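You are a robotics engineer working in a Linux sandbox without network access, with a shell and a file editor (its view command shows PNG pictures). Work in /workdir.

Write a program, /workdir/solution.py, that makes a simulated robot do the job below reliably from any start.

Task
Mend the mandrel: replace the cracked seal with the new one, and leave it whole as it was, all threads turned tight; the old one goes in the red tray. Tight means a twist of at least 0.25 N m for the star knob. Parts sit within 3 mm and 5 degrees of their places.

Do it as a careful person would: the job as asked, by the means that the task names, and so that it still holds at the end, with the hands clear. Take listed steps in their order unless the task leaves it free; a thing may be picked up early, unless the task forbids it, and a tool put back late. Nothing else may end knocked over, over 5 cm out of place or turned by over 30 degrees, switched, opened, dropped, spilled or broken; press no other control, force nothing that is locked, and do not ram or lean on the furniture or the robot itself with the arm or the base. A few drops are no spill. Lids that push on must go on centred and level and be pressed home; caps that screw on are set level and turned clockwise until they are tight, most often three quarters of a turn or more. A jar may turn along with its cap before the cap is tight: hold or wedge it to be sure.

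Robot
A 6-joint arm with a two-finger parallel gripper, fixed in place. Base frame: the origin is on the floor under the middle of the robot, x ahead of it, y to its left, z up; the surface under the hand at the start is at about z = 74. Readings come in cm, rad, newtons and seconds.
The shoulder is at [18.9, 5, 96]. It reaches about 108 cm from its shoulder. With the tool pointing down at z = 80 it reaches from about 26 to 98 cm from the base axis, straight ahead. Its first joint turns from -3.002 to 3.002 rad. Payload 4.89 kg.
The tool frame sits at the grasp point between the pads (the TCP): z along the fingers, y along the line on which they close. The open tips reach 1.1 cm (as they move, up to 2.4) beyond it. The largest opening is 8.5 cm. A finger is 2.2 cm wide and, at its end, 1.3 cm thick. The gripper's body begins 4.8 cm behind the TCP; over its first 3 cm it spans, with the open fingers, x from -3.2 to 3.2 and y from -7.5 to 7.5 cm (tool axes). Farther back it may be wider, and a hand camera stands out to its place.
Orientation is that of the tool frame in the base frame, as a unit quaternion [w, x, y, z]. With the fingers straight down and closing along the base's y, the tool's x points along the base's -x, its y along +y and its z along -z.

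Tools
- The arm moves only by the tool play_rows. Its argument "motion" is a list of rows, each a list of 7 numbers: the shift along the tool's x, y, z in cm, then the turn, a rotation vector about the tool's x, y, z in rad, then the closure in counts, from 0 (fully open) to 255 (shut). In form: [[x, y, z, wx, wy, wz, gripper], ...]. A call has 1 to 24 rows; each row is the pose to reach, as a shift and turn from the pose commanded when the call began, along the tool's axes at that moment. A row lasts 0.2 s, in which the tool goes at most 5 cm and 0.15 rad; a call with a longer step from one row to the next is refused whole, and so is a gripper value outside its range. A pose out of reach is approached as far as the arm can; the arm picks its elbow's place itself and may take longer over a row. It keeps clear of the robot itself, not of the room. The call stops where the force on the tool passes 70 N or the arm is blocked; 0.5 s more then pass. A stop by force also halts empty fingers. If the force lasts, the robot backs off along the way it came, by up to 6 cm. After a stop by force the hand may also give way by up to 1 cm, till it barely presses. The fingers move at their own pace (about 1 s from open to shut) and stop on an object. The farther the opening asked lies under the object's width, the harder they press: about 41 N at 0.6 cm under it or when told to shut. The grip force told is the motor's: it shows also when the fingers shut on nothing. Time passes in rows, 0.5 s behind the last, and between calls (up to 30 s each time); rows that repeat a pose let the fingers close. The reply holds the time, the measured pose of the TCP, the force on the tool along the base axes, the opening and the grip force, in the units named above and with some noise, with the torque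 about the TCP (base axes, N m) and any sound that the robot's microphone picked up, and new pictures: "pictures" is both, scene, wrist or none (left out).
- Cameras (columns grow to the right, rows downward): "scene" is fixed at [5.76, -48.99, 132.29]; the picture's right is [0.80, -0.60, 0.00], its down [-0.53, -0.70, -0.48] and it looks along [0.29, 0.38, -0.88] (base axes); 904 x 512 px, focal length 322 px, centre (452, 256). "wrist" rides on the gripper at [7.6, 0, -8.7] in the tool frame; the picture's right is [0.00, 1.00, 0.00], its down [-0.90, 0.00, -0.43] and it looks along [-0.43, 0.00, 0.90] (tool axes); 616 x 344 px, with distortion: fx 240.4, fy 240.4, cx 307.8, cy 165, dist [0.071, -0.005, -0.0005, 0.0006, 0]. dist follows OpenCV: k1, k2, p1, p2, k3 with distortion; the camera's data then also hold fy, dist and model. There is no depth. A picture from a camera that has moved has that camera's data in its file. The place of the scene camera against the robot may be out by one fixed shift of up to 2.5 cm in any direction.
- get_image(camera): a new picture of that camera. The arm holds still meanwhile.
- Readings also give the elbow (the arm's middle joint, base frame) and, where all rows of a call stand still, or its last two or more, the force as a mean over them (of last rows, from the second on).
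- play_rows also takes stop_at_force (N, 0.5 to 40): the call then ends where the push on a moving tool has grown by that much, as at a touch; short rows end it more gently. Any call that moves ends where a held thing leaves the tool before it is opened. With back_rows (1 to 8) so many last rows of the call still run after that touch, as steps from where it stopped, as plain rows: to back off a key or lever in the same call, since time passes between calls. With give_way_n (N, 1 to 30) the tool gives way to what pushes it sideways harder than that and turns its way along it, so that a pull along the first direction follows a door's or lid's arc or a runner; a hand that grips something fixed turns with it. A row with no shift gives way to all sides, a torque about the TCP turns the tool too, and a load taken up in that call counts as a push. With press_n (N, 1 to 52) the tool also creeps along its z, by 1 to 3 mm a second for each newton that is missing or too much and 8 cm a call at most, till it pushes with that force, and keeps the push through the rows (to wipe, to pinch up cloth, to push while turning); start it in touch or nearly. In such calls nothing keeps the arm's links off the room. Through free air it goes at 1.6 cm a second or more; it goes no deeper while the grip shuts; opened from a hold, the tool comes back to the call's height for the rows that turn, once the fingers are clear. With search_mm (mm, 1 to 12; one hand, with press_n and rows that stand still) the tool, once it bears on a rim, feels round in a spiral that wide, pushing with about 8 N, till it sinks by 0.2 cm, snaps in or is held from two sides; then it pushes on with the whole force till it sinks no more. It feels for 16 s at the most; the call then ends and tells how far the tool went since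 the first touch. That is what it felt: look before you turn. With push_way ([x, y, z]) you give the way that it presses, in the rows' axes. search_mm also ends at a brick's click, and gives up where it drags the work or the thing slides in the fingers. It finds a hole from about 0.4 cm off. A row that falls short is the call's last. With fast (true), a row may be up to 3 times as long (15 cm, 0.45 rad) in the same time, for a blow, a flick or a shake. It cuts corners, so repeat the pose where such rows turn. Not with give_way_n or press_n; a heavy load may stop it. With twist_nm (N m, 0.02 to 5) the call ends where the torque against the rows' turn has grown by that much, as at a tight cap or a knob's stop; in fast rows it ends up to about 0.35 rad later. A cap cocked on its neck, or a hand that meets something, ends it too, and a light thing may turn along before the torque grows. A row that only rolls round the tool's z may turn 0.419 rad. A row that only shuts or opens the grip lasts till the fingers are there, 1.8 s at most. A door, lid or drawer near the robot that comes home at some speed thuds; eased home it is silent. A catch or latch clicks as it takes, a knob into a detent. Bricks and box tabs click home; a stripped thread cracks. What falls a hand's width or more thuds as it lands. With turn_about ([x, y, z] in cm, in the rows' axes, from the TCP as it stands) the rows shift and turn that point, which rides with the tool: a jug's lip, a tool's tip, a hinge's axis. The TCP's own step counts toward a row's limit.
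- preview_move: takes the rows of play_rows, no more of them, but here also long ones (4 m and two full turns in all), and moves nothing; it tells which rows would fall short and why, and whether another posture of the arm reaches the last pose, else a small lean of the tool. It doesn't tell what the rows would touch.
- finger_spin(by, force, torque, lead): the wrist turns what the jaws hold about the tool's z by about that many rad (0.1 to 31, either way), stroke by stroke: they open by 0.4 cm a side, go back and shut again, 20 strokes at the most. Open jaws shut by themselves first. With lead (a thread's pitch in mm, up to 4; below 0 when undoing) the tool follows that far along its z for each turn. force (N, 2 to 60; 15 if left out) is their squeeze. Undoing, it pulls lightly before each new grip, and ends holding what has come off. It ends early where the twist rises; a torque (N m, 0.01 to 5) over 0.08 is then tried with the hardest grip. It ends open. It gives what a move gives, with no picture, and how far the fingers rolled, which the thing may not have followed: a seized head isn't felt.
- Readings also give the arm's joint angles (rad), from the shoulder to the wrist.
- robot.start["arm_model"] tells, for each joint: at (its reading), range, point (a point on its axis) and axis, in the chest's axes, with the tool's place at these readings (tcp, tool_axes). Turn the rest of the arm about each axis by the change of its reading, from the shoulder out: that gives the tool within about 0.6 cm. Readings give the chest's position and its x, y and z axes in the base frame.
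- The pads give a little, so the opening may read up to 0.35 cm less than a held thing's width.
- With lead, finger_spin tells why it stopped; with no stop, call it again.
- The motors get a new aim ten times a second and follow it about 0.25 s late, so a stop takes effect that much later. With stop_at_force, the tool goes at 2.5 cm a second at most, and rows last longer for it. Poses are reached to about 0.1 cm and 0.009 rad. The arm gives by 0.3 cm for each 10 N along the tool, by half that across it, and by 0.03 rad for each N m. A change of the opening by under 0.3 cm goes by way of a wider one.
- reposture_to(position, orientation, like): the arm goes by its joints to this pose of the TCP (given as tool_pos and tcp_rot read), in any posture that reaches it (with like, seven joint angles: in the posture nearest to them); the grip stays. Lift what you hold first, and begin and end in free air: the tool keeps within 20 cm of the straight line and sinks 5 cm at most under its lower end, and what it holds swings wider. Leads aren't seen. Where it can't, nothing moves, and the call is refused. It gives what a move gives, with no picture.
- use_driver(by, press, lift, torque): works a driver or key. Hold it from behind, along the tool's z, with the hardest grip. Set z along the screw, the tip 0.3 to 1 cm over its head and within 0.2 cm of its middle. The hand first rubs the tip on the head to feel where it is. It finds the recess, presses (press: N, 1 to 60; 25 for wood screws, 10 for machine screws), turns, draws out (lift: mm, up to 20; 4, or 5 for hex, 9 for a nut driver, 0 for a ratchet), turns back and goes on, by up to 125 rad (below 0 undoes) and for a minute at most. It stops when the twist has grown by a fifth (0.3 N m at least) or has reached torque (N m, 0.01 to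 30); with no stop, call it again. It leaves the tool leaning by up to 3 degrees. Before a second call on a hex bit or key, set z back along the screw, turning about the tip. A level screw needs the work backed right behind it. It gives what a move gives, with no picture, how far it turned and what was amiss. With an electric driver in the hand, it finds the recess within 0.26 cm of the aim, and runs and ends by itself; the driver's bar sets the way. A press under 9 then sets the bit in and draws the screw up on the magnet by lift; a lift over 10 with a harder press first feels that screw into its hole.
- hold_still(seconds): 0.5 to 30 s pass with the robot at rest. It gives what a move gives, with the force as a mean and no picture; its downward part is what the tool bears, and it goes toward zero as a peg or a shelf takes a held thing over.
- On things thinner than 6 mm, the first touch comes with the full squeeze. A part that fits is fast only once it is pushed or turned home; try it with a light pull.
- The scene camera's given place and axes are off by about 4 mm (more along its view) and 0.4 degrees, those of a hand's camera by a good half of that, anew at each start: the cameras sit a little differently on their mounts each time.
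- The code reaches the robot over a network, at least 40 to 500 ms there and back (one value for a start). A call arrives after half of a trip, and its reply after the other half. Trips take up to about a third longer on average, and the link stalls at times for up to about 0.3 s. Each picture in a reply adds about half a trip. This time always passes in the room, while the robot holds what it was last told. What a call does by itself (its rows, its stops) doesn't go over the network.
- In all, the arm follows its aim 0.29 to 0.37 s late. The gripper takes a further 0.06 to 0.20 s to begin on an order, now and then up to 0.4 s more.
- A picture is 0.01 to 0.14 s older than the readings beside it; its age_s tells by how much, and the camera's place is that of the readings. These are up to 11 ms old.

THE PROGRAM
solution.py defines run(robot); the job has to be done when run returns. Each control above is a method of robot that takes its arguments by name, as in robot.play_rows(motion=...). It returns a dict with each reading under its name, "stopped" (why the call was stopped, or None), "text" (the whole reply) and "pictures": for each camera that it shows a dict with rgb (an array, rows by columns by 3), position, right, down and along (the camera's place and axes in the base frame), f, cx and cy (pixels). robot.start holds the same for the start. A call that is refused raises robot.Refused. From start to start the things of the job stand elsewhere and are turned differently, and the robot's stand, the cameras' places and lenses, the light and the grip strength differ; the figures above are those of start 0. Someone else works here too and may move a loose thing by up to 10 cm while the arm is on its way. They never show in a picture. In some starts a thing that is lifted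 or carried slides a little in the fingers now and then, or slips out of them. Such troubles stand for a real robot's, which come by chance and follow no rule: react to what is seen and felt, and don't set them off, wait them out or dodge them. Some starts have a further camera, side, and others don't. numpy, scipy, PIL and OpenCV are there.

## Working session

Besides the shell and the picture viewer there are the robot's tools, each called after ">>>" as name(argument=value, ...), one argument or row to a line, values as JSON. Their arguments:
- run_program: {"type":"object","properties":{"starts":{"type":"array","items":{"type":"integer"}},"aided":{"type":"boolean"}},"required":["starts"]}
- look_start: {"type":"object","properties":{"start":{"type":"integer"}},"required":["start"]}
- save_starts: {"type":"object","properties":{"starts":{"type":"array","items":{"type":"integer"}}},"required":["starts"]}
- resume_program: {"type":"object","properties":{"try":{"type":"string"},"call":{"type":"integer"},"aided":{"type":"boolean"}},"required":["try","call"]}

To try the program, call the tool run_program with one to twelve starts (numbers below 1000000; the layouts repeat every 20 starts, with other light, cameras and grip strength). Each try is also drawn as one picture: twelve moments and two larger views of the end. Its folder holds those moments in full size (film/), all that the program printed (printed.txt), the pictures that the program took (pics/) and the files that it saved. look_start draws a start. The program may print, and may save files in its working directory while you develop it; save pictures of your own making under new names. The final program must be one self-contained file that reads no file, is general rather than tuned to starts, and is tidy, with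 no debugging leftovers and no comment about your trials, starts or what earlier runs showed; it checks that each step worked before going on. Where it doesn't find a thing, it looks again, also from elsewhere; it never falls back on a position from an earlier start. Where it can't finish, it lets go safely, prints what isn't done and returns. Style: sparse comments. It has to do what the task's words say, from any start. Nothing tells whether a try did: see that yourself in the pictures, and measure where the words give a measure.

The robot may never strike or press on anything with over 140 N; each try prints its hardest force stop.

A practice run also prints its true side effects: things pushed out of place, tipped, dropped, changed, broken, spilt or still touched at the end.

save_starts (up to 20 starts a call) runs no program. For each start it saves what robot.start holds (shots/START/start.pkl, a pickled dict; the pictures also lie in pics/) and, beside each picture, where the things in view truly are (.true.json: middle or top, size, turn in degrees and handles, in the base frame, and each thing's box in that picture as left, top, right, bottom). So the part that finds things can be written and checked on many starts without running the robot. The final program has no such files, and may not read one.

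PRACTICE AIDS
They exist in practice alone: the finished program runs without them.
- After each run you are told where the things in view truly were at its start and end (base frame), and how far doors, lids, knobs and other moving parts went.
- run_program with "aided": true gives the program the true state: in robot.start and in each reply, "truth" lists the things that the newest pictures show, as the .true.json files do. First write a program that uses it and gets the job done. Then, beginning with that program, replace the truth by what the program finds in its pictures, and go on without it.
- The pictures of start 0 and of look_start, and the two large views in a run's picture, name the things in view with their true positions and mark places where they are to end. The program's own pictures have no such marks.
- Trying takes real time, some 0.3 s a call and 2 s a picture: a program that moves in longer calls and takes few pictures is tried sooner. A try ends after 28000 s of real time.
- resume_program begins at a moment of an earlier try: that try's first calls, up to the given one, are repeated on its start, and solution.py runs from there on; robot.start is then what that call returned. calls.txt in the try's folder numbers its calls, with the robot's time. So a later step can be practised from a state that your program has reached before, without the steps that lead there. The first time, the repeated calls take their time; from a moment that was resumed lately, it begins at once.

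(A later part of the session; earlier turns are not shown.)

View /workdir/dev/m.png

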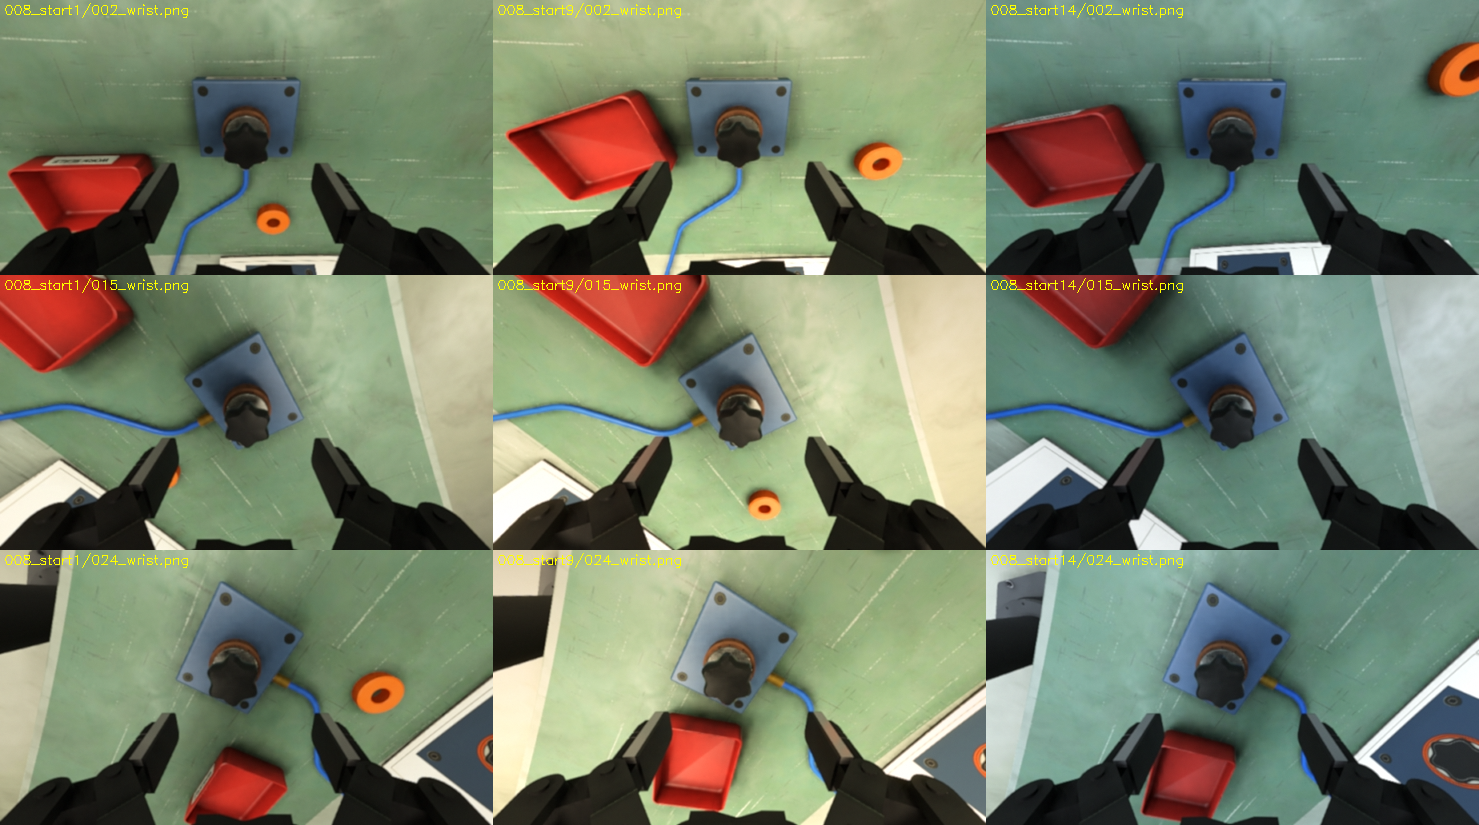

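```bash
cd /workdir; cat > dev/aided.py <<'E'
import pickle
import numpy as np
import cv2
from scipy.spatial.transform import Rotation as Rot

LOG = open('log.txt', 'w')
def say(*a): print(*a, file=LOG, flush=True)

def down(yaw):
    c, s = np.cos(yaw), np.sin(yaw)
    return Rot.from_matrix(np.array([[c, s, 0], [s, -c, 0], [0, 0, -1.0]]))
def quat(q): return Rot.from_quat([q[1], q[2], q[3], q[0]])
def counts(w): return float(np.clip((8.53 - w) * 30, 0, 255))

class Arm:
    def __init__(self, robot):
        self.robot = robot; self.log = []; self.grip = 0; self.n = 1; self.T = {}
        r = robot.start
        self.aim, self.rot = np.array(r['tool_pos']), quat(r['tcp_rot'])
        self.take(r, 'start')
    def take(self, r, name):
        self.r = r; self.pos = np.array(r['tool_pos'])
        self.log.append((name, dict(r, cp=self.aim.copy(), cr=self.rot.as_matrix())))
        extra = [l for l in r['text'].split('\n') if not l.startswith(('chest', 'elbow', 'joint', 'time', 'tool', 'tcp', 'wrist', 'mean', 'ft_', 'grip'))]
        say(len(self.log) - 1, name, 't', r['time_s'], 'aim', np.round(self.aim, 2), 'p', r['tool_pos'], 'yaw %.1f' % np.degrees(self.yaw), 'F', r.get('mean force', r['wrist_force']), 'M', r['ft_torque'], 'w', r['grip_width'], r['grip_force'], extra or '')
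        if r.get('pictures'):
            for x in r.get('truth', []):
                self.T[x['name']] = x
            say('     T', [(x['name'], x['centre'], x['yaw'], x['tilt']) for x in r.get('truth', []) if x['name'] in ('star knob', 'new seal', 'cracked seal', 'tray')])
        return r
    @property
    def yaw(self):
        x = self.rot.apply([1, 0, 0]); return (np.arctan2(x[1], x[0]) + np.pi / 2) % (2 * np.pi) - np.pi / 2
    def play(self, d, w, n, hold, name, **kw):
        rows = [[float(v) for v in (*(d * k / n), *(w * k / n), self.grip)] for k in range(1, n + 1)]
        r = self.robot.play_rows(motion=rows + rows[-1:] * hold, **kw)
        part = 1.0
        if r['stopped']:
            if np.linalg.norm(w) > 0.05 and np.linalg.norm(d) < 0.3:
                a = (self.rot.inv() * quat(r['tcp_rot'])).as_rotvec()[2]
                a = (a * np.sign(w[2]) + 0.3) % (2 * np.pi) - 0.3
                part = a / abs(w[2])
            elif np.linalg.norm(d) > 0:
                part = self.rot.inv().apply(np.array(r['tool_pos']) - self.aim) @ d / (d @ d)
        self.aim = self.aim + self.rot.apply(d * part); self.rot = self.rot * Rot.from_rotvec(w * part)
        if not r['stopped'] and np.linalg.norm(d) > 2 and hold and np.linalg.norm(r['wrist_force']) < 3:
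            self.n = min(self.n + 1, 7)
            self.aim += (np.array(r['tool_pos']) - self.aim) / self.n
            self.rot = self.rot * Rot.from_rotvec((self.rot.inv() * quat(r['tcp_rot'])).as_rotvec() / self.n)
        return self.take(r, name)
    def go(self, p, yaw=None, width=None, step=3.5, hold=0, name='go', **kw):
        if width is not None: self.grip = counts(width)
        R = self.rot if yaw is None else down(yaw)
        d = self.rot.inv().apply(np.array(p) - self.aim); w = (self.rot.inv() * R).as_rotvec()
        n = int(max(1, np.ceil(np.linalg.norm(d) / step), np.ceil(np.linalg.norm(w) / 0.145)))
        if n + hold > 24:
            k = {a: b for a, b in kw.items() if a != 'pictures'}
            r = self.play(d * 20 / n, w * 20 / n, 20, 0, name, **k)
            return r if r['stopped'] else self.go(p, yaw, width, step, hold, name, **kw)
        return self.play(d, w, n, hold, name, **kw)
    def fingers(self, width, **kw):
        self.grip = counts(width)
        return self.play(np.zeros(3), np.zeros(3), 1, 0, 'fingers', **kw)
    def roll(self, ang, rate=0.4, pitch=0.15, hold=0, **kw):
        n = int(np.ceil(abs(ang) / rate))
        return self.play(np.array([0, 0, pitch * ang / 2 / np.pi]), np.array([0, 0, ang]), n, hold, 'roll', **kw)
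    def look(self, p, yaw=None, **kw):
        return self.go(p, yaw, hold=1, pictures='wrist', name=kw.pop('name', 'look'), **kw)
    def xy(self, name): return np.array(self.T[name]['centre'][:2])

H = np.pi / 2
def run(robot):
    a = Arm(robot)
    try:
        job(a)
    finally:
        pickle.dump(a.log, open('log.pkl', 'wb'))

def job(a):
    k = a.xy('star knob'); S = np.radians(240)
    a.go([*a.aim[:2], max(a.aim[2], 104)])
    a.look([*k, 104], H, name='survey')
    a.look([*k, 90], H + S / 2, name='calib')
    a.look([*k, 86], H, name='calib')
    a.look([*k, 90], H - S / 2, name='calib')
    a.go([*k, 82.7], H - S / 2, width=5.8, step=2, hold=1, name='atknob', pictures='wrist')
    for i in range(14):
        a.fingers(0)
        a.roll(-S)
        z = a.aim[2]
        if i >= 6:
            r = a.go(a.aim + [0, 0, 0.6], step=0.1, stop_at_force=7, name='pull', hold=1)
            if not r['stopped']: break
            a.go([*a.aim[:2], z])
        a.fingers(5.6)
        a.roll(S, pitch=0)
    undone = i + 1
    a.go(a.aim + [0, 0, 2], step=1)
    a.roll(S / 2, pitch=0)
    a.look([*k, 87], H, name='knob held')
    cands = [k + d for d in ([0, 11.5], [-9, 11], [9, 11], [13, 0], [13, 7])]
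    park = max(cands, key=lambda c: min(12, np.linalg.norm(c - a.xy('new seal')), np.linalg.norm(c - a.xy('tray')) - 6))
    a.look([*park, 87], H, name='knob held')
    a.look([*park, 79], H, name='knob held')
    a.go([*park, 76.5], step=0.2, stop_at_force=5, name='touch')
    a.fingers(6.5, pictures='wrist')
    a.look([*park, 87], H, name='knob parked')
    a.look([*k, 87], H, width=7, name='old on')
    a.look([*k, 79.8], H, step=2, name='old on')
    a.fingers(0, pictures='wrist')
    a.go([*k, 84.5], step=0.5, stop_at_force=20, name='lift')
    a.look([*k, 85], H, name='old held')
    t = a.xy('tray')
    a.look([*t, 85], H, name='old held')
    t = a.xy('tray')
    a.look([*t, 79], H, name='old held')
    a.go([*t, 75.5], step=0.2, stop_at_force=5, name='touch')
    a.fingers(6.5)
    a.look([*t, 88], H, name='old in tray')
    a.look([*a.xy('new seal'), 90], H, width=8.5, name='new seal')
    for i in range(3):
        s = a.xy('new seal')
        a.look([*s, 82], H, width=7.2, name='new seal')
        if np.linalg.norm(s - a.xy('new seal')) < 0.3: break
        a.go([*s, 88])
        a.go([*a.xy('new seal'), 88])
    a.look([*s, 76.5], H, step=2, name='new seal')
    a.fingers(0, pictures='wrist')
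    a.look([*s, 85], H, name='new held')
    a.look([*k, 85], H, name='new held')
    if a.r['grip_width'] < 3: return
    e = a.xy('new seal') - k
    a.look([*(a.aim[:2] - e), 83.8], H, name='new held')
    a.go([*a.aim[:2], 79], step=0.2, stop_at_force=8, name='touch')
    a.fingers(6.5, pictures='wrist')
    a.look([*k, 87], H, name='new on')
    a.look([*park, 88], H, width=8.5, name='knob parked')
    for i in range(3):
        s = a.xy('star knob')
        ky = np.radians(a.T['star knob']['yaw']) + H
        y = H + (ky - H + np.pi / 6) % (np.pi / 3) - np.pi / 6
        a.look([*s, 83], y, width=6.5, name='knob parked')
        if np.linalg.norm(s - a.xy('star knob')) < 0.3: break
        a.go([*s, 88])
        a.go([*a.xy('star knob'), 88])
    a.look([*s, 77.5], y, step=2, name='knob parked')
    a.fingers(0, pictures='wrist')
    a.look([*s, 86], y, name='knob held')
    a.look([*k, 86], H, name='knob held')
    if a.r['grip_width'] < 3: return
    e = a.xy('star knob') - k
    a.look([*(a.aim[:2] - e), 85.2], H, name='knob held')
    a.go([*a.aim[:2], 82.5], step=0.15, stop_at_force=5, name='touch')
    a.look(a.aim, name='knob set')
    a.roll(S / 2, rate=0.2)
    for i in range(16):
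        a.fingers(5.6)
        a.roll(-S, pitch=0)
        if i == 0: a.go([*k, a.aim[2]], H + S / 2, name='centre')
        a.fingers(0, **({'pictures': 'wrist'} if i % 3 == 0 else {}))
        fast = i < undone - 3
        r = a.roll(S, rate=0.4, twist_nm=0.3) if fast else a.roll(S / 2, rate=0.12, twist_nm=0.3)
        if not fast and not r['stopped']: r = a.roll(S / 2, rate=0.12, twist_nm=0.3)
        if r['stopped']: break
    for i in range(4):
        a.roll(0.03, hold=2)
    a.fingers(6.5)
    a.look([*k, 87], H, name='end')
    a.look([*k, 100], H, name='end')
E
cp dev/aided.py solution.py
```

```text
(no output)
```

>>> run_program(
  starts=[0,1,2,3,4,5,6,7,8,9,10,11],
  aided=true,
)

```text
start 0: the program ran to its end; ended at 299 s after 136 calls; force stops 0; side effects: none; picture: runs/009_start0/film.png
truly, at the start (base frame, cm): new seal middle [53.7, -58.7, 74.9], turned -89.0 degrees; star knob middle [35.0, -51.0, 80.9], turned -180.0 degrees; cracked seal middle [35.0, -51.0, 78.3], turned -180.0 degrees; red tray top [12.3, -51.7, 74.4], turned -151.0 degrees; tray middle [12.3, -51.7, 75.7], turned -151.0 degrees
truly, at the end (base frame, cm): new seal middle [35.0, -51.0, 78.3], turned -94.0 degrees; star knob middle [35.0, -51.0, 80.9], turned 47.0 degrees; cracked seal middle [12.3, -51.7, 75.3], turned -180.0 degrees; red tray top [12.3, -51.7, 74.4], turned -151.0 degrees; tray middle [12.3, -51.7, 75.7], turned -151.0 degrees; leaflet middle [54.2, -75.8, 87.3], turned 174.0 degrees

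start 1: the program ran to its end; ended at 273 s after 130 calls; force stops 0; side effects: none; picture: runs/009_start1/film.png
truly, at the start (base frame, cm): new seal middle [39.4, -73.6, 74.9], turned -117.0 degrees; star knob middle [35.0, -56.0, 80.9], turned -180.0 degrees; cracked seal middle [35.0, -56.0, 78.3], turned -180.0 degrees; red tray top [14.2, -67.0, 74.4], turned -179.0 degrees; tray middle [14.2, -67.0, 75.7], turned -179.0 degrees
truly, at the end (base frame, cm): new seal middle [35.0, -56.0, 78.3], turned -118.0 degrees; star knob middle [35.0, -56.0, 80.9], turned 47.0 degrees; cracked seal middle [14.2, -67.1, 75.3], turned -180.0 degrees; red tray top [14.2, -67.0, 74.4], turned -179.0 degrees; tray middle [14.2, -67.0, 75.7], turned -179.0 degrees; leaflet middle [51.7, -92.6, 87.3], turned -177.0 degrees
truly, parts that move: ball valve lever turns from 90 (shut) to 0 (open) degrees: 0 at the start, 0 to 0 on the way, 0 at the end

start 2: the program ran to its end; ended at 215 s after 87 calls; force stops 0; side effects: sc knob on the floor; picture: runs/009_start2/film.png
truly, at the start (base frame, cm): new seal middle [48.7, -56.4, 74.9], turned 89.0 degrees; star knob middle [45.0, -46.0, 80.9], turned -180.0 degrees; cracked seal middle [45.0, -46.0, 78.3], turned -180.0 degrees; red tray top [27.5, -42.0, 74.4], turned 156.0 degrees; tray middle [27.5, -42.0, 75.7], turned 156.0 degrees; ball valve lever middle [10.6, -81.5, 78.8], turned to 0.0 degrees (shut 90.0, open 0.0); ball valve middle [12.0, -81.0, 76.2], turned -160.0 degrees
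truly, at the end (base frame, cm): new seal middle [45.0, -45.9, 78.3], turned 87.0 degrees; star knob middle [97.0, 97.2, 2.1], turned 79.0 degrees; cracked seal middle [27.5, -42.0, 75.3], turned -180.0 degrees; red tray top [27.5, -42.0, 74.4], turned 156.0 degrees; ball valve lever middle [10.6, -81.5, 78.8], turned to 0.0 degrees (shut 90.0, open 0.0); ball valve middle [12.0, -81.0, 76.2], turned -160.0 degrees; brass coupling middle [-1.0, -79.0, 75.4], turned 150.0 degrees; tray middle [27.5, -42.0, 75.7], turned 156.0 degrees
truly, parts that move: ball valve lever turns from 90 (shut) to 0 (open) degrees: 0 at the start, 0 to 0 on the way, 0 at the end

start 3: the program ran to its end; ended at 324 s after 130 calls; force stops 0; side effects: none; picture: runs/009_start3/film.png
truly, at the start (base frame, cm): new seal middle [52.0, -54.8, 74.9], turned 129.0 degrees; star knob middle [40.0, -46.0, 80.9], turned -180.0 degrees; cracked seal middle [40.0, -46.0, 78.3], turned -180.0 degrees; red tray top [22.2, -47.5, 74.4], turned 162.0 degrees; tray middle [22.2, -47.5, 75.7], turned 162.0 degrees
truly, at the end (base frame, cm): new seal middle [40.0, -46.0, 78.3], turned 129.0 degrees; star knob middle [40.0, -46.0, 80.9], turned 47.0 degrees; cracked seal middle [22.3, -47.4, 75.3], turned -180.0 degrees; red tray top [22.2, -47.6, 74.4], turned 162.0 degrees; tray middle [22.2, -47.6, 75.7], turned 162.0 degrees; leaflet middle [64.5, -74.7, 87.3], turned 169.0 degrees

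start 4: the program ran to its end; ended at 319 s after 130 calls; force stops 0; side effects: none; picture: runs/009_start4/film.png
truly, at the start (base frame, cm): new seal middle [59.1, -49.7, 74.9], turned 83.0 degrees; star knob middle [45.0, -51.0, 80.9], turned -180.0 degrees; cracked seal middle [45.0, -51.0, 78.3], turned -180.0 degrees; red tray top [26.8, -45.5, 74.4], turned 148.0 degrees; tray middle [26.8, -45.5, 75.7], turned 148.0 degrees
truly, at the end (base frame, cm): new seal middle [45.0, -51.0, 78.3], turned 83.0 degrees; star knob middle [45.0, -51.0, 80.9], turned 46.0 degrees; cracked seal middle [26.8, -45.4, 75.3], turned 170.0 degrees; red tray top [26.8, -45.5, 74.4], turned 148.0 degrees; tray middle [26.8, -45.5, 75.7], turned 148.0 degrees; leaflet middle [57.5, -86.7, 87.3], turned 173.0 degrees
truly, parts that move: ball valve lever turns from 90 (shut) to 0 (open) degrees: 0 at the start, 0 to 0 on the way, 0 at the end

start 5: the program ran to its end; ended at 165 s after 69 calls; force stops 0; side effects: none; picture: runs/009_start5/film.png
truly, at the start (base frame, cm): new seal middle [63.2, -54.0, 74.9], turned 85.0 degrees; star knob middle [50.0, -51.0, 80.9], turned -180.0 degrees; cracked seal middle [50.0, -51.0, 78.3], turned -180.0 degrees; red tray top [32.1, -41.5, 74.4], turned -164.0 degrees; tray middle [32.1, -41.5, 75.7], turned -164.0 degrees
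truly, at the end (base frame, cm): new seal middle [57.0, -52.6, 76.4], turned 113.0 degrees; star knob middle [50.0, -39.5, 75.7], turned 61.0 degrees; cracked seal middle [32.1, -41.5, 75.3], turned -173.0 degrees; red tray top [32.1, -41.5, 74.4], turned -164.0 degrees; tray middle [32.1, -41.5, 75.7], turned -164.0 degrees; leaflet middle [71.2, -80.9, 87.3], turned -175.0 degrees

start 6: the program ran to its end; ended at 151 s after 69 calls; force stops 1, the hardest at 70 N; side effects: none; picture: runs/009_start6/film.png
truly, at the start (base frame, cm): new seal middle [71.8, -64.9, 74.9], turned -151.0 degrees; star knob middle [50.0, -51.0, 80.9], turned 180.0 degrees; cracked seal middle [50.0, -51.0, 78.3], turned 180.0 degrees; red tray top [31.3, -64.5, 74.4], turned -157.0 degrees
truly, at the end (base frame, cm): new seal middle [71.7, -65.2, 74.9], turned -150.0 degrees; star knob middle [50.0, -39.5, 75.7], turned 60.0 degrees; cracked seal middle [43.7, -58.7, 74.9], turned -180.0 degrees; red tray top [31.0, -64.5, 74.4], turned -157.0 degrees; tray middle [31.0, -64.5, 75.7], turned -157.0 degrees; leaflet middle [73.5, -83.7, 87.3], turned 176.0 degrees
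truly, parts that move: ball valve lever turns from 90 (shut) to 0 (open) degrees: 0 at the start, 0 to 0 on the way, 0 at the end

start 7: the program ran to its end; ended at 349 s after 134 calls; force stops 0; side effects: none; picture: runs/009_start7/film.png
truly, at the start (base frame, cm): new seal middle [58.6, -64.8, 74.9], turned 119.0 degrees; star knob middle [40.0, -56.0, 80.9], turned -180.0 degrees; cracked seal middle [40.0, -56.0, 78.3], turned -180.0 degrees; red tray top [21.3, -62.3, 74.4], turned 169.0 degrees; tray middle [21.3, -62.3, 75.7], turned 169.0 degrees
truly, at the end (base frame, cm): new seal middle [40.0, -56.0, 78.3], turned 119.0 degrees; star knob middle [40.0, -56.0, 80.9], turned -59.0 degrees; cracked seal middle [21.3, -62.2, 75.3], turned 180.0 degrees; red tray top [21.3, -62.3, 74.4], turned 169.0 degrees; tray middle [21.3, -62.3, 75.7], turned 169.0 degrees; leaflet middle [59.0, -85.3, 87.3], turned 173.0 degrees

start 8: the program ran to its end; ended at 292 s after 135 calls; force stops 0; side effects: none; picture: runs/009_start8/film.png
truly, at the start (base frame, cm): new seal middle [61.4, -49.7, 74.9], turned 6.0 degrees; star knob middle [50.0, -51.0, 80.9], turned -180.0 degrees; cracked seal middle [50.0, -51.0, 78.3], turned -180.0 degrees; red tray top [34.6, -49.5, 74.4], turned 176.0 degrees; tray middle [34.6, -49.5, 75.7], turned 176.0 degrees
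truly, at the end (base frame, cm): new seal middle [50.0, -51.0, 78.3], turned 10.0 degrees; star knob middle [50.0, -51.0, 80.9], turned -75.0 degrees; cracked seal middle [34.6, -49.6, 75.3], turned 174.0 degrees; red tray top [34.6, -49.5, 74.4], turned 176.0 degrees; tray middle [34.6, -49.5, 75.7], turned 176.0 degrees; leaflet middle [62.5, -88.5, 87.3], turned 177.0 degrees
truly, parts that move: ball valve lever turns from 90 (shut) to 0 (open) degrees: 0 at the start, 0 to 0 on the way, 0 at the end

start 9: the program ran to its end; ended at 317 s after 137 calls; force stops 0; side effects: none; picture: runs/009_start9/film.png
truly, at the start (base frame, cm): new seal middle [53.9, -57.4, 74.9], turned -86.0 degrees; star knob middle [35.0, -51.0, 80.9], turned -180.0 degrees; cracked seal middle [35.0, -51.0, 78.3], turned -180.0 degrees; red tray top [17.7, -54.7, 74.4], turned -162.0 degrees
truly, at the end (base frame, cm): new seal middle [35.0, -50.9, 78.3], turned -85.0 degrees; star knob middle [35.0, -51.0, 80.9], turned -73.0 degrees; cracked seal middle [17.7, -54.7, 75.3], turned -169.0 degrees; red tray top [17.7, -54.7, 74.4], turned -162.0 degrees; tray middle [17.7, -54.7, 75.7], turned -162.0 degrees; leaflet middle [51.1, -88.6, 87.3], turned -176.0 degrees

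start 10: the program ran to its end; ended at 348 s after 134 calls; force stops 0; side effects: none; picture: runs/009_start10/film.png
truly, at the start (base frame, cm): new seal middle [35.6, -32.8, 74.9], turned 123.0 degrees; star knob middle [45.0, -46.0, 80.9], turned 180.0 degrees; cracked seal middle [45.0, -46.0, 78.3], turned 180.0 degrees; red tray top [23.4, -52.8, 74.4], turned 172.0 degrees
truly, at the end (base frame, cm): new seal middle [45.0, -46.0, 78.3], turned 124.0 degrees; star knob middle [45.0, -46.0, 80.9], turned -74.0 degrees; cracked seal middle [23.5, -52.9, 75.3], turned -180.0 degrees; red tray top [23.4, -52.8, 74.4], turned 172.0 degrees; tray middle [23.4, -52.8, 75.7], turned 172.0 degrees; leaflet middle [72.7, -63.6, 87.3], turned -162.0 degrees

start 11: the program ran to its end; ended at 304 s after 133 calls; force stops 0; side effects: none; picture: runs/009_start11/film.png
truly, at the start (base frame, cm): new seal middle [55.7, -62.7, 74.9], turned 122.0 degrees; star knob middle [40.0, -56.0, 80.9], turned 180.0 degrees; cracked seal middle [40.0, -56.0, 78.3], turned 180.0 degrees; red tray top [20.6, -55.6, 74.4], turned -152.0 degrees
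truly, at the end (base frame, cm): new seal middle [40.0, -56.0, 78.3], turned 123.0 degrees; star knob middle [40.0, -56.0, 80.9], turned 47.0 degrees; cracked seal middle [20.6, -55.5, 75.3], turned 180.0 degrees; red tray top [20.6, -55.6, 74.4], turned -152.0 degrees; tray middle [20.6, -55.6, 75.7], turned -152.0 degrees; leaflet middle [52.6, -90.6, 87.3], turned 174.0 degrees
```

```bash
cd /workdir; ls runs
```

```text
002_start1
003_start0
004_start0
005_start0
006_start0
007_start0
008_start1
008_start14
008_start9
009_start0
009_start1
009_start10
009_start11
009_start2
009_start3
009_start4
009_start5
009_start6
009_start7
009_start8
009_start9
```

```bash
cd /workdir; cat > dev/lg.py <<'E'
import sys,re
# lg.py run from to
L=open(f'runs/{sys.argv[1]}/log.txt').read().split('\n')
lo,hi=int(sys.argv[2]),int(sys.argv[3]); on=False
for l in L:
    m=re.match(r'(\d+) ',l)
    if m: on=lo<=int(m.group(1))<=hi
    if on:
        l=re.sub(r' aim \[[^\]]*\]','',l); l=l.replace("'",'').replace(', ',' ').replace('star knob','K').replace('new seal','N').replace('cracked seal','O').replace('the force on the tool changed by as much as was asked; the commanded pose now lies on the rows line as far along as the tool got','FORCE')
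        l=re.sub(r'; the commanded pose.*','',l)
        print(l[:230])
E
python3 dev/lg.py 009_start2 28 48 | sed 's/ M \[[^]]*\]//'; echo; python3 dev/lg.py 009_start5 48 70 | sed 's/ M \[[^]]*\]//'
```

```text
28 roll t 76.0 p [44.97 -46.07 83.4] yaw 210.0 F [0.3 0.1 0.4] w 4.13 33.0 
29 fingers t 77.3 p [44.98 -46.07 83.4] yaw 210.0 F [-0.36 -0.06 0.14] w 5.52 0.0 
30 roll t 80.5 p [44.97 -46.08 83.35] yaw -30.0 F [0.6 0.0 0.5] w 5.52 0.1 
31 fingers t 82.8 p [44.99 -46.07 83.37] yaw -30.0 F [0.17 -0.07 0.02] w 4.18 34.1 
32 roll t 85.9 p [45.04 -46.0 83.43] yaw 210.0 F [-0.1 -0.6 0.2] w 4.18 34.8 
33 pull t 87.7 p [45.04 -46.0 83.43] yaw 210.0 F [0.4 0.5 0.0] w 4.18 33.9 ["stopped in row 5: FORCE"]
34 go t 88.9 p [45.04 -46.0 83.43] yaw 210.0 F [-0.22 -0.23 -0.14] w 4.18 34.2 
35 fingers t 90.4 p [45.04 -46.0 83.43] yaw 210.0 F [0.08 -0.29 -0.22] w 5.51 0.1 
36 roll t 93.6 p [45.04 -46.01 83.44] yaw -30.0 F [-0.7 0.5 -0.6] w 5.51 0.1 
37 fingers t 96.0 p [45.05 -46.01 83.46] yaw -30.0 F [0.11 -0.09 0.21] w 4.15 33.9 
38 roll t 99.2 p [45.02 -46.0 83.52] yaw 210.0 F [-0.1 -1.5 1.2] w 4.15 34.3 
39 pull t 101.0 p [45.02 -46.01 83.52] yaw 210.0 F [-0.5 1.2 -1.0] w 4.15 34.3 ["stopped in row 5: FORCE"]
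40 go t 102.2 p [45.02 -46.0 83.52] yaw 210.0 F [-0.7 -0.4 -0.6] w 4.15 33.2 
41 fingers t 103.7 p [45.02 -46.0 83.52] yaw 210.0 F [0.14 -0.08 -0.33] w 5.53 0.0 
42 roll t 106.8 p [45.02 -46.0 83.51] yaw -30.0 F [1.7 -0.8 -0.1] w 5.53 0.1 
43 fingers t 108.4 p [45.03 -45.99 83.54] yaw -30.0 F [0.01 -0.21 0.26] w 4.15 34.8 
44 roll t 111.5 p [45.12 -46.0 83.65] yaw 210.0 F [-0.7 0.2 1.7] w 4.15 34.7 
45 pull t 113.4 p [45.12 -46.0 83.65] yaw 210.0 F [0.0 0.0 -0.7] w 4.15 34.6 ["stopped in row 5: FORCE"]
46 go t 114.5 p [45.12 -46.0 83.65] yaw 210.0 F [0.3 0.4 -0.4] w 4.15 35.1 
47 fingers t 116.0 p [45.12 -46.0 83.65] yaw 210.0 F [0.11 -0.13 0.17] w 5.53 0.1 
48 roll t 119.2 p [45.12 -45.99 83.64] yaw -30.0 F [0.2 0.3 -0.4] w 5.53 0.1 

48 knob held t 117.7 p [49.92 -50.93 86.89] yaw 90.0 F [-0.4 0.0 -0.5] w 4.18 30.2 
     T [(N [63.2 -54.0 74.9] 85.0 0) (K [50.0 -51.0 85.2] 61.0 0) (O [50.0 -51.0 78.3] -180.0 0) (tray [32.1 -41.5 75.7] -164.0 0)]
49 knob held t 119.8 p [50.1 -39.48 86.96] yaw 90.0 F [-0.7 0.1 -0.7] w 4.18 29.7 
     T [(N [63.2 -54.0 74.9] 85.0 0) (K [50.1 -39.5 85.2] 61.0 0) (O [50.0 -51.0 78.3] -180.0 0) (tray [32.1 -41.5 75.7] -164.0 0)]
50 knob held t 121.7 p [49.9 -39.36 78.9] yaw 90.0 F [0.1 -1.2 -0.4] w 4.18 29.7 
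     T [(N [63.2 -54.0 74.9] 85.0 0) (K [50.0 -39.5 77.2] 60.0 0) (O [50.0 -51.0 78.3] -180.0 0) (tray [32.1 -41.5 75.7] -164.0 0)]
51 touch t 124.7 p [49.98 -39.52 77.43] yaw 90.0 F [-0.3 0.1 -0.2] w 4.18 29.5 ["stopped in row 10: FORCE"]
52 fingers t 126.5 p [49.98 -39.52 77.43] yaw 90.0 F [0.24 -0.06 -0.18] w 6.5 0.0 
     T [(N [63.2 -54.0 74.9] 85.0 0) (K [50.0 -39.5 75.7] 61.0 0) (O [50.0 -51.0 78.3] -180.0 0) (tray [32.1 -41.5 75.7] -164.0 0)]
53 knob parked t 128.4 p [49.88 -39.57 87.13] yaw 90.0 F [0.0 -0.1 -1.0] w 6.56 0.0 
     T [(N [63.2 -54.0 74.9] 85.0 0) (K [50.0 -39.5 75.7] 61.0 0) (O [50.0 -51.0 78.3] -180.0 0) (tray [32.1 -41.5 75.7] -164.0 0)]
54 old on t 130.5 p [50.14 -50.92 87.15] yaw 90.0 F [0.0 0.2 0.0] w 7.03 0.1 
     T [(N [63.2 -54.0 74.9] 85.0 0) (K [50.0 -39.5 75.7] 61.0 0) (O [50.0 -51.0 78.3] -180.0 0) (tray [32.1 -41.5 75.7] -164.0 0)]
55 old on t 132.5 p [50.05 -51.11 79.83] yaw 90.0 F [0.5 1.1 -0.4] w 7.03 0.1 
     T [(N [63.2 -54.0 74.9] 85.0 0) (K [50.0 -39.5 75.7] 61.0 0) (O [50.0 -51.0 78.3] -180.0 0) (tray [32.1 -41.5 75.7] -164.0 0)]
56 fingers t 135.1 p [50.05 -51.11 79.84] yaw 90.0 F [-0.01 -0.09 0.34] w 5.2 30.1 
     T [(N [63.2 -54.0 74.9] 85.0 0) (K [50.0 -39.5 75.7] 61.0 0) (O [50.0 -51.0 78.3] -180.0 0) (tray [32.1 -41.5 75.7] -164.0 0)]
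57 lift t 138.1 p [50.04 -50.95 84.56] yaw 90.0 F [0.0 0.7 0.2] w 5.2 30.2 
58 old held t 139.5 p [49.83 -51.11 85.05] yaw 90.0 F [-0.2 -1.0 -0.6] w 5.2 30.1 
     T [(N [63.2 -54.0 74.9] 85.0 0) (K [50.0 -39.5 75.7] 61.0 0) (O [49.9 -50.9 83.5] -180.0 0) (tray [32.1 -41.5 75.7] -164.0 0)]
59 old held t 142.0 p [32.01 -41.35 84.97] yaw 90.0 F [0.3 0.2 -0.6] w 5.15 29.7 
     T [(N [63.2 -54.0 74.9] 85.0 0) (K [50.0 -39.5 75.7] 61.0 0) (O [32.1 -41.4 83.5] -173.0 0) (tray [32.1 -41.5 75.7] -164.0 0)]
60 old held t 143.6 p [32.08 -41.37 79.06] yaw 90.0 F [-0.9 0.7 -0.5] w 5.15 29.0 
     T [(N [63.2 -54.0 74.9] 85.0 0) (K [50.0 -39.5 75.7] 61.0 0) (O [32.1 -41.5 77.5] -173.0 0) (tray [32.1 -41.5 75.7] -164.0 0)]
61 touch t 147.2 p [32.05 -41.52 76.84] yaw 90.0 F [-0.6 0.3 0.9] w 5.15 29.0 ["stopped in row 14: FORCE"]
62 fingers t 148.8 p [32.05 -41.52 76.84] yaw 90.0 F [-0.15 -0.09 0.25] w 6.5 0.1 
63 old in tray t 150.7 p [31.99 -41.61 88.11] yaw 90.0 F [-0.2 1.1 -0.3] w 6.5 0.0 
     T [(N [63.2 -54.0 74.9] 85.0 0) (K [50.0 -39.5 75.7] 61.0 0) (O [32.1 -41.5 75.3] -173.0 0) (tray [32.1 -41.5 75.7] -164.0 0)]
64 N t 154.0 p [63.22 -53.88 89.96] yaw 90.0 F [1.2 -0.3 -0.4] w 8.48 0.2 
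     T [(N [63.2 -54.0 74.9] 85.0 0) (K [50.0 -39.5 75.7] 61.0 0) (O [32.1 -41.5 75.3] -173.0 0) (tray [32.1 -41.5 75.7] -164.0 0)]
65 N t 155.9 p [63.26 -53.89 82.08] yaw 90.0 F [0.3 -0.6 -0.4] w 7.13 0.1 
     T [(N [63.2 -54.0 74.9] 85.0 0) (K [50.0 -39.5 75.7] 61.0 0) (O [32.1 -41.5 75.3] -173.0 0) (tray [32.1 -41.5 75.7] -164.0 0)]
66 N t 157.8 p [63.11 -53.94 76.46] yaw 90.0 F [-0.4 -0.1 -0.5] w 7.13 0.1 
     T [(N [63.2 -54.0 74.9] 85.0 0) (K [50.0 -39.5 75.7] 61.0 0) (O [32.1 -41.5 75.3] -173.0 0) (tray [32.1 -41.5 75.7] -164.0 0)]
67 fingers t 160.3 p [63.11 -53.93 76.49] yaw 90.0 F [-0.04 0.06 0.18] w 5.15 30.3 
     T [(N [63.2 -54.0 74.9] 85.0 0) (K [50.0 -39.5 75.7] 61.0 0) (O [32.1 -41.5 75.3] -173.0 0) (tray [32.1 -41.5 75.7] -164.0 0)]
68 new held t 162.1 p [63.18 -54.02 84.85] yaw 90.0 F [1.1 -1.2 0.1] w 5.15 30.8 
     T [(N [63.2 -54.0 83.5] 85.0 0) (K [50.0 -39.5 75.7] 61.0 0) (O [32.1 -41.5 75.3] -173.0 0) (tray [32.1 -41.5 75.7] -164.0 0)]
69 new held t 164.7 p [49.86 -51.2 84.98] yaw 90.0 F [-1.3 -0.8 0.0] w 0.0 23.7 [stopped in row 5: the held thing left the tool
     T [(N [57.0 -52.6 76.4] 113.0 48) (K [50.0 -39.5 75.7] 61.0 0) (O [32.1 -41.5 75.3] -173.0 0) (tray [32.1 -41.5 75.7] -164.0 0)]
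```

View /workdir/runs/009_start2/film.png

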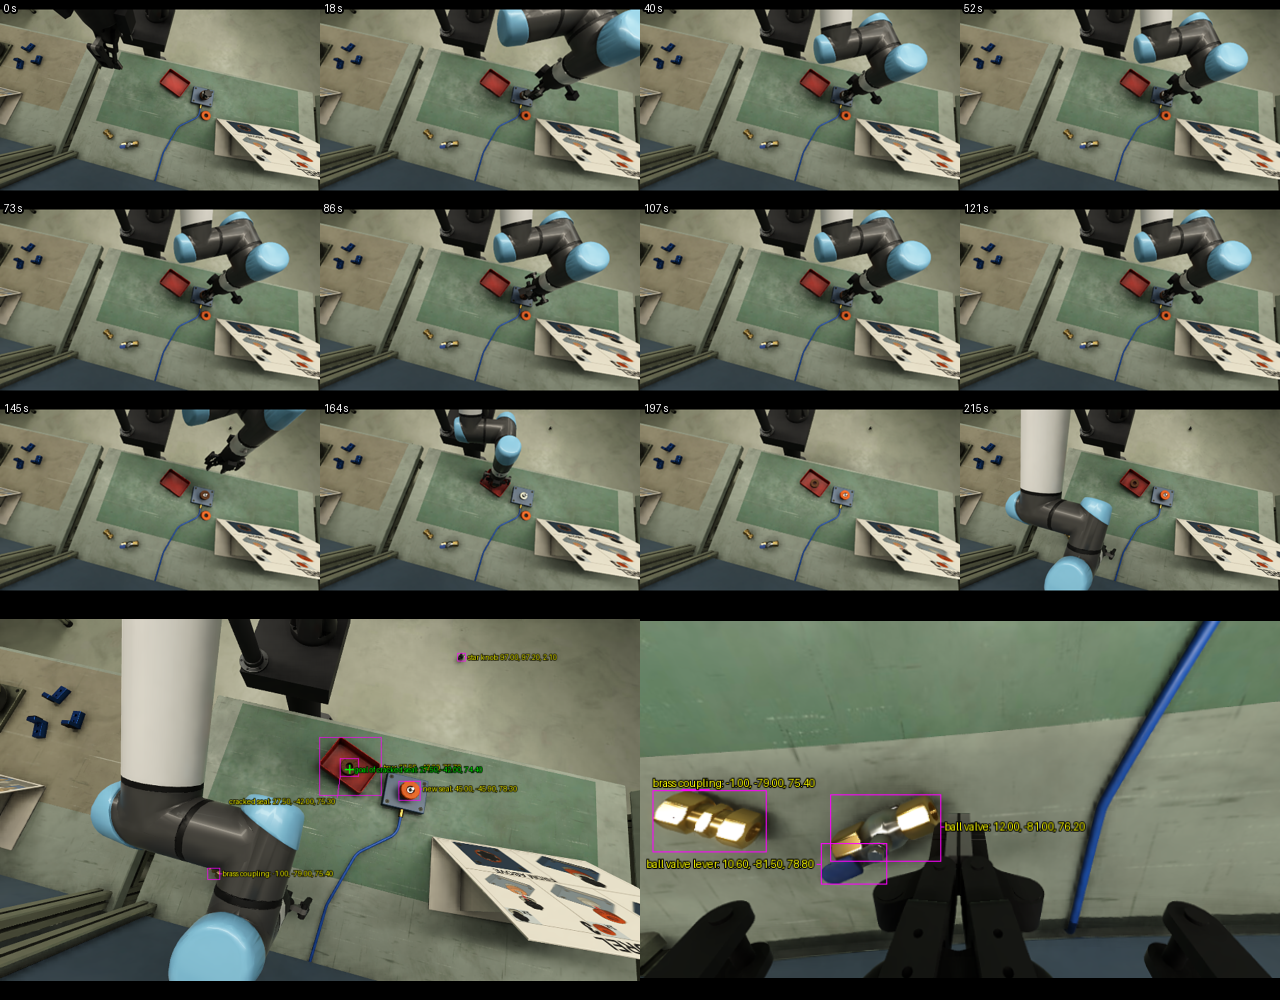

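```bash
cd /workdir; python3 dev/lg.py 009_start2 49 60 | sed 's/ M \[[^]]*\]//; s/(O [^)]*)//; s/(tray[^)]*)//;s/(N [^)]*)//'; echo;  python3 dev/lg.py 009_start6 56 70 | sed 's/ M \[[^]]*\]//; s/(K [^)]*)//'; grep -h -A3 'left the tool' runs/009_start{2,5,6}/log.txt | grep -o "stopped.*" 
```

```text
49 fingers t 121.4 p [45.11 -46.0 83.66] yaw -30.0 F [-0.11 0.16 0.27] w 4.17 33.6 
50 roll t 124.5 p [44.93 -45.93 83.86] yaw 210.0 F [-0.7 0.0 0.1] w 4.17 33.8 
51 pull t 126.8 p [44.96 -46.01 84.37] yaw 210.0 F [0.1 0.4 -1.2] w 4.17 33.1 
52 go t 128.2 p [45.0 -46.06 86.47] yaw 210.0 F [-0.7 1.0 -1.6] w 4.17 33.7 
53 roll t 130.3 p [44.92 -45.94 86.42] yaw 90.0 F [0.1 0.3 -1.5] w 4.17 33.5 
54 knob held t 131.7 p [44.95 -46.03 87.19] yaw 90.0 F [-0.6 0.2 -1.0] w 4.17 33.9 
     T [ (K [45.0 -46.0 84.9] -60.0 0)  ]
55 knob held t 134.6 p [45.18 -34.47 87.04] yaw 90.0 F [-0.1 -0.5 -0.1] w 0.0 28.5 [heard: thud thud thud stopped in row 5: the held thing left the tool
     T [ (K [74.5 48.5 5.6] 9.0 29)  ]
56 knob held t 136.5 p [44.99 -34.55 78.88] yaw 90.0 F [-0.2 -0.2 -1.0] w 0.0 28.5 [heard: thud thud]
     T [ (K [97.0 97.2 2.1] 79.0 92)  ]
57 touch t 140.2 p [45.13 -34.55 76.4] yaw 90.0 F [0.0 0.2 -0.1] w 0.0 27.7 
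58 fingers t 142.4 p [45.13 -34.54 76.4] yaw 90.0 F [0.17 0.04 0.05] w 6.44 0.1 
     T [ (K [97.0 97.2 2.1] 79.0 92)  ]
59 knob parked t 144.4 p [45.14 -34.56 87.16] yaw 90.0 F [1.2 -1.0 -1.0] w 6.44 0.1 
     T [ (K [97.0 97.2 2.1] 79.0 92)  ]
60 old on t 146.5 p [45.06 -46.02 87.09] yaw 90.0 F [-0.8 0.5 0.8] w 7.05 0.0 
     T [ (K [97.0 97.2 2.1] 79.0 92)  ]

56 fingers t 122.6 p [49.95 -50.72 79.7] yaw 90.0 F [-0.14 0.01 0.16] w 5.22 27.5 
     T [(N [71.8 -64.9 74.9] -151.0 0)  (O [50.0 -51.0 78.3] 180.0 0) (tray [31.3 -64.5 75.7] -157.0 0)]
57 lift t 125.5 p [49.97 -51.03 84.37] yaw 90.0 F [0.9 0.8 -0.5] w 5.22 27.3 
58 old held t 126.7 p [49.96 -51.13 84.83] yaw 90.0 F [0.4 0.9 0.2] w 5.22 27.5 
     T [(N [71.8 -64.9 74.9] -151.0 0)  (O [50.0 -51.3 83.4] 180.0 0) (tray [31.3 -64.5 75.7] -157.0 0)]
59 old held t 129.2 p [31.32 -64.28 85.1] yaw 90.0 F [-0.2 -0.4 -0.1] w 0.03 1.1 [stopped in row 8: the held thing left the tool
     T [(N [71.8 -64.9 74.9] -151.0 0)  (O [43.7 -58.7 74.9] -180.0 0) (tray [31.3 -64.5 75.7] -157.0 0)]
60 old held t 130.6 p [31.33 -64.07 78.97] yaw 90.0 F [-0.7 0.0 0.5] w 0.0 15.0 
     T [(N [71.8 -64.9 74.9] -151.0 0)  (O [43.7 -58.7 74.9] -180.0 0) (tray [31.3 -64.5 75.7] -157.0 0)]
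61 touch t 134.4 p [31.21 -64.37 76.8] yaw 90.0 F [0.6 0.0 0.7] w 0.0 14.8 ["stopped in row 15: FORCE"]
62 fingers t 136.1 p [31.23 -64.33 76.84] yaw 90.0 F [0.09 -0.05 0.28] w 6.53 0.1 
63 old in tray t 137.8 p [31.28 -64.32 88.09] yaw 90.0 F [-0.3 -0.8 0.1] w 6.53 0.1 
     T [(N [71.8 -64.9 74.9] -151.0 0)  (O [43.7 -58.7 74.9] -180.0 0) (tray [31.0 -64.5 75.7] -157.0 0)]
64 N t 141.3 p [69.8 -64.52 90.07] yaw 90.0 F [1.1 0.7 -0.2] w 8.54 0.2 [out of reach approached as far as the arm can: row 12 (row 12: joint 3 at its end (1 is at the shoulder); short by 2.1 cm and 0.0 rad)]
     T [(N [71.8 -64.9 74.9] -151.0 0)  (O [43.7 -58.7 74.9] -180.0 0) (tray [31.0 -64.5 75.7] -157.0 0)]
65 N t 143.0 p [69.67 -64.83 81.99] yaw 90.0 F [0.1 -0.5 -0.2] w 7.2 0.0 
     T [(N [71.8 -64.9 74.9] -151.0 0)  (O [43.7 -58.7 74.9] -180.0 0) (tray [31.0 -64.5 75.7] -157.0 0)]
66 N t 144.6 p [70.5 -64.86 77.01] yaw 90.0 F [3.4 2.1 11.4] w 7.48 5.8 
     T [(N [71.8 -64.9 74.9] -151.0 0)  (O [43.7 -58.7 74.9] -180.0 0) (tray [31.0 -64.5 75.7] -157.0 0)]
67 fingers t 146.3 p [70.19 -65.2 78.14] yaw 90.0 F [4.47 3.2 20.79] w 0.0 22.9 [stops so far: 1 the hardest at 70 N stopped in row 1: the force on the tool passed its limit at 70 N (the readings are from after
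     T [(N [71.7 -65.2 74.9] -150.0 0)  (O [43.7 -58.7 74.9] -180.0 0) (tray [31.0 -64.5 75.7] -157.0 0)]
68 new held t 147.9 p [70.12 -65.14 86.65] yaw 90.0 F [-0.6 0.0 0.0] w 0.0 22.5 [stops so far: 1 the hardest at 70 N]
     T [(N [71.7 -65.2 74.9] -150.0 0)  (O [43.7 -58.7 74.9] -180.0 0) (tray [31.0 -64.5 75.7] -157.0 0)]
69 new held t 150.6 p [48.46 -51.23 85.65] yaw 90.0 F [0.0 0.4 -0.2] w 0.0 23.0 [stops so far: 1 the hardest at 70 N]
     T [(N [71.7 -65.2 74.9] -150.0 0)  (O [43.7 -58.7 74.9] -180.0 0) (tray [31.0 -64.5 75.7] -157.0 0)]

stopped in row 5: the held thing left the tool; the commanded pose is now the measured one']
stopped in row 5: the held thing left the tool; the commanded pose is now the measured one']
stopped in row 8: the held thing left the tool; the commanded pose is now the measured one']
```

```bash
cd /workdir; cat > dev/ev.py <<'E'
import pickle,sys,numpy as np
np.set_printoptions(precision=2,suppress=True,linewidth=200)
for f in sys.argv[1:]:
    L=pickle.load(open(f+'/log.pkl','rb'))
    print('==',f,'pulls',sum(n=='pull' for n,r in L),'grip',max(r['grip_force'] for n,r in L), 'lat', round(min(b[1]['time_s']-a[1]['time_s'] for a,b in zip(L,L[1:])),2))
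    prev={};pw=0
    for i,(n,r) in enumerate(L):
        if not r.get('pictures'): continue
        for x in r['truth']:
            nm=x['name']
            if nm not in('star knob','new seal','cracked seal','tray'): continue
            c=np.array(x['centre']); rel=np.array(r['cr']).T@(c-r['cp']); ty=np.degrees(np.arctan2(r['cr'][1,0],r['cr'][0,0]))
            held=r['grip_force']>10 and r['grip_width']>3 and np.linalg.norm(rel[:2])<1.5 and 0<rel[2]<3.2
            if nm in prev:
                pc,prel,ph,px,pty=prev[nm]
                dy=(x['yaw']-ty-px['yaw']+pty+180)%360-180
                if held and ph and (np.linalg.norm(rel-prel)>0.25 or abs(dy)>2 or abs(x['tilt']-px['tilt'])>1): print('  ',i,n,nm,'slid',rel-prel,'yaw',round(dy),'tilt',x['tilt'],'w',pw,r['grip_width'])
                if not held and not ph and np.linalg.norm(c-pc)>0.2 and i>6 and not (nm=='star knob' and np.linalg.norm((c-pc)[:2])<0.2): print('  ',i,n,nm,'moved',pc,c,x['yaw'],x['tilt'])
            prev[nm]=(c,rel,held,x,ty)
        pw=r['grip_width']
    for i,(n,r) in enumerate(L):
        if r['stopped'] and 'left' in r['stopped'] or 'sound' in r['text'] or 'heard' in r['text']: print('  ',i,n,r['stopped'],[l for l in r['text'].split('\n') if 'sound' in l or 'heard' in l])
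E
python3 dev/ev.py runs/009_start{0,1,2,3,4,5,6,7,8,9,10,11}
```

```text
== runs/009_start0 pulls 3 grip 41.2 lat 0.9
   50 knob held star knob slid [-0.18  0.22 -0.27] yaw 0 tilt 0 w 4.14 4.14
   59 old held cracked seal slid [ 0.19 -0.18 -0.09] yaw 0 tilt 0 w 5.18 5.18
   65 new seal new seal moved [ 53.7 -58.7  74.9] [ 59.5 -58.1  75. ] -92.0 3
   68 new seal new seal moved [ 59.5 -58.1  75. ] [ 61.4 -57.9  74.9] -94.0 0
   75 new held new seal slid [ 0.24  0.1  -0.18] yaw 0 tilt 0 w 5.17 5.17
   84 knob held star knob slid [-0.16 -0.26 -0.02] yaw 0 tilt 0 w 4.1 4.1
   85 knob held star knob slid [ 0.16  0.16 -0.16] yaw 0 tilt 0 w 4.1 4.1
   93 fingers star knob slid [-0.    0.01 -0.05] yaw 120 tilt 0 w 4.1 4.17
== runs/009_start1 pulls 3 grip 40.3 lat 0.9
   87 fingers star knob slid [-0.09 -0.01 -0.05] yaw 120 tilt 0 w 4.11 4.14
== runs/009_start2 pulls 4 grip 35.1 lat 1.1
   56 knob held star knob moved [74.5 48.5  5.6] [97.  97.2  2.1] 79.0 92
   74 new held new seal slid [0.2  0.2  0.82] yaw 0 tilt 1 w 5.2 5.2
   55 knob held stopped in row 5: the held thing left the tool; the commanded pose is now the measured one ['heard: thud, thud, thud']
   56 knob held None ['heard: thud, thud']
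== runs/009_start3 pulls 3 grip 44.0 lat 1.1
   69 new held new seal slid [ 0.28 -0.   -0.01] yaw -4 tilt 0 w 5.19 5.12
   87 fingers star knob slid [-0.1   0.01 -0.05] yaw 120 tilt 0 w 4.17 4.17
== runs/009_start4 pulls 3 grip 28.4 lat 1.1
   49 knob held star knob slid [-0.17  0.17  0.1 ] yaw 0 tilt 1 w 4.15 4.15
   50 knob held star knob slid [ 0.07 -0.26 -0.1 ] yaw 0 tilt 1 w 4.15 4.15
   59 old held cracked seal slid [-0.01  0.26  0.02] yaw -10 tilt 0 w 5.22 5.12
   60 old held cracked seal slid [ 0.07 -0.26  0.17] yaw 0 tilt 0 w 5.12 5.12
   68 new held new seal slid [ 0.16 -0.27 -0.  ] yaw 0 tilt 0 w 5.13 5.13
   69 new held new seal slid [-0.15  0.35 -0.33] yaw 0 tilt 0 w 5.13 5.13
   78 knob held star knob slid [-0.01 -0.    0.51] yaw 0 tilt 0 w 4.12 4.17
   87 fingers star knob slid [-0.09  0.01 -0.05] yaw 120 tilt 0 w 4.17 4.14
== runs/009_start5 pulls 3 grip 31.1 lat 1.1
   59 old held cracked seal slid [-0.02  0.11 -0.  ] yaw 7 tilt 0 w 5.2 5.15
   69 new held stopped in row 5: the held thing left the tool; the commanded pose is now the measured one []
== runs/009_start6 pulls 3 grip 28.0 lat 0.9
   49 knob held star knob slid [ 0.1   0.09 -0.39] yaw 0 tilt 0 w 4.18 4.18
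   58 old held cracked seal slid [-0.26 -0.01  0.12] yaw 0 tilt 0 w 5.22 5.22
   63 old in tray tray moved [ 31.3 -64.5  75.7] [ 31.  -64.5  75.7] -157.0 0
   67 fingers new seal moved [ 71.8 -64.9  74.9] [ 71.7 -65.2  74.9] -150.0 0
   59 old held stopped in row 8: the held thing left the tool; the commanded pose is now the measured one []
== runs/009_start7 pulls 3 grip 32.4 lat 1.1
   58 old held cracked seal slid [ 0.09 -0.19  0.19] yaw 0 tilt 0 w 5.21 5.21
   60 old held cracked seal slid [ 0.01  0.02 -0.27] yaw 0 tilt 0 w 5.21 5.21
   78 knob held star knob slid [-0.18  0.08  0.26] yaw 0 tilt 0 w 4.17 4.17
   79 knob held star knob slid [-0.01 -0.19  0.2 ] yaw 0 tilt 0 w 4.17 4.17
   87 fingers star knob slid [-0.02  0.1   0.45] yaw 135 tilt 0 w 4.17 4.47
== runs/009_start8 pulls 4 grip 35.4 lat 0.9
   55 knob held star knob slid [ 0.09 -0.27  0.11] yaw 0 tilt 0 w 4.17 4.17
   56 knob held star knob slid [-0.28  0.19  0.09] yaw 0 tilt 0 w 4.17 4.17
   66 old held cracked seal slid [ 0.12 -0.08 -0.18] yaw -6 tilt 0 w 5.19 5.14
   74 new held new seal slid [-0.16  0.1   0.16] yaw 0 tilt 0 w 5.18 5.18
   75 new held new seal slid [ 0.07 -0.1   0.01] yaw 3 tilt 0 w 5.18 5.1
   93 fingers star knob slid [-0.09 -0.09 -0.05] yaw 120 tilt 0 w 4.12 4.12
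== runs/009_start9 pulls 3 grip 32.2 lat 1.0
   50 knob held star knob slid [ 0.25 -0.17 -0.11] yaw 0 tilt 0 w 4.15 4.15
   58 old held cracked seal slid [ 0.18 -0.19  0.17] yaw 0 tilt 0 w 5.2 5.2
   59 old held cracked seal slid [-0.1  -0.15  0.01] yaw 6 tilt 0 w 5.2 5.12
   60 old held cracked seal slid [ 0.01  0.18 -0.01] yaw 5 tilt 0 w 5.12 5.1
   75 knob parked star knob moved [ 34.9 -39.4  75.7] [ 40.8 -40.2  75.7] 61.0 0
   81 knob held star knob slid [0.09 0.26 0.26] yaw 0 tilt 0 w 4.19 4.19
   82 knob held star knob slid [ 0.06 -0.17 -0.24] yaw 0 tilt 0 w 4.19 4.19
   90 fingers star knob slid [ 0.05 -0.    0.45] yaw 120 tilt 0 w 4.19 4.14
== runs/009_start10 pulls 3 grip 27.5 lat 1.2
   82 knob set star knob slid [ 0.    0.   -0.31] yaw 0 tilt 0 w 4.12 4.12
   87 fingers star knob slid [-0.01 -0.01  0.35] yaw 120 tilt 0 w 4.12 4.17
== runs/009_start11 pulls 3 grip 29.4 lat 1.0
   65 new seal new seal moved [ 55.7 -62.7  74.9] [ 50.6 -64.3  74.9] 122.0 0
   90 fingers star knob slid [-0.01 -0.01 -0.05] yaw 120 tilt 0 w 4.16 4.17
```

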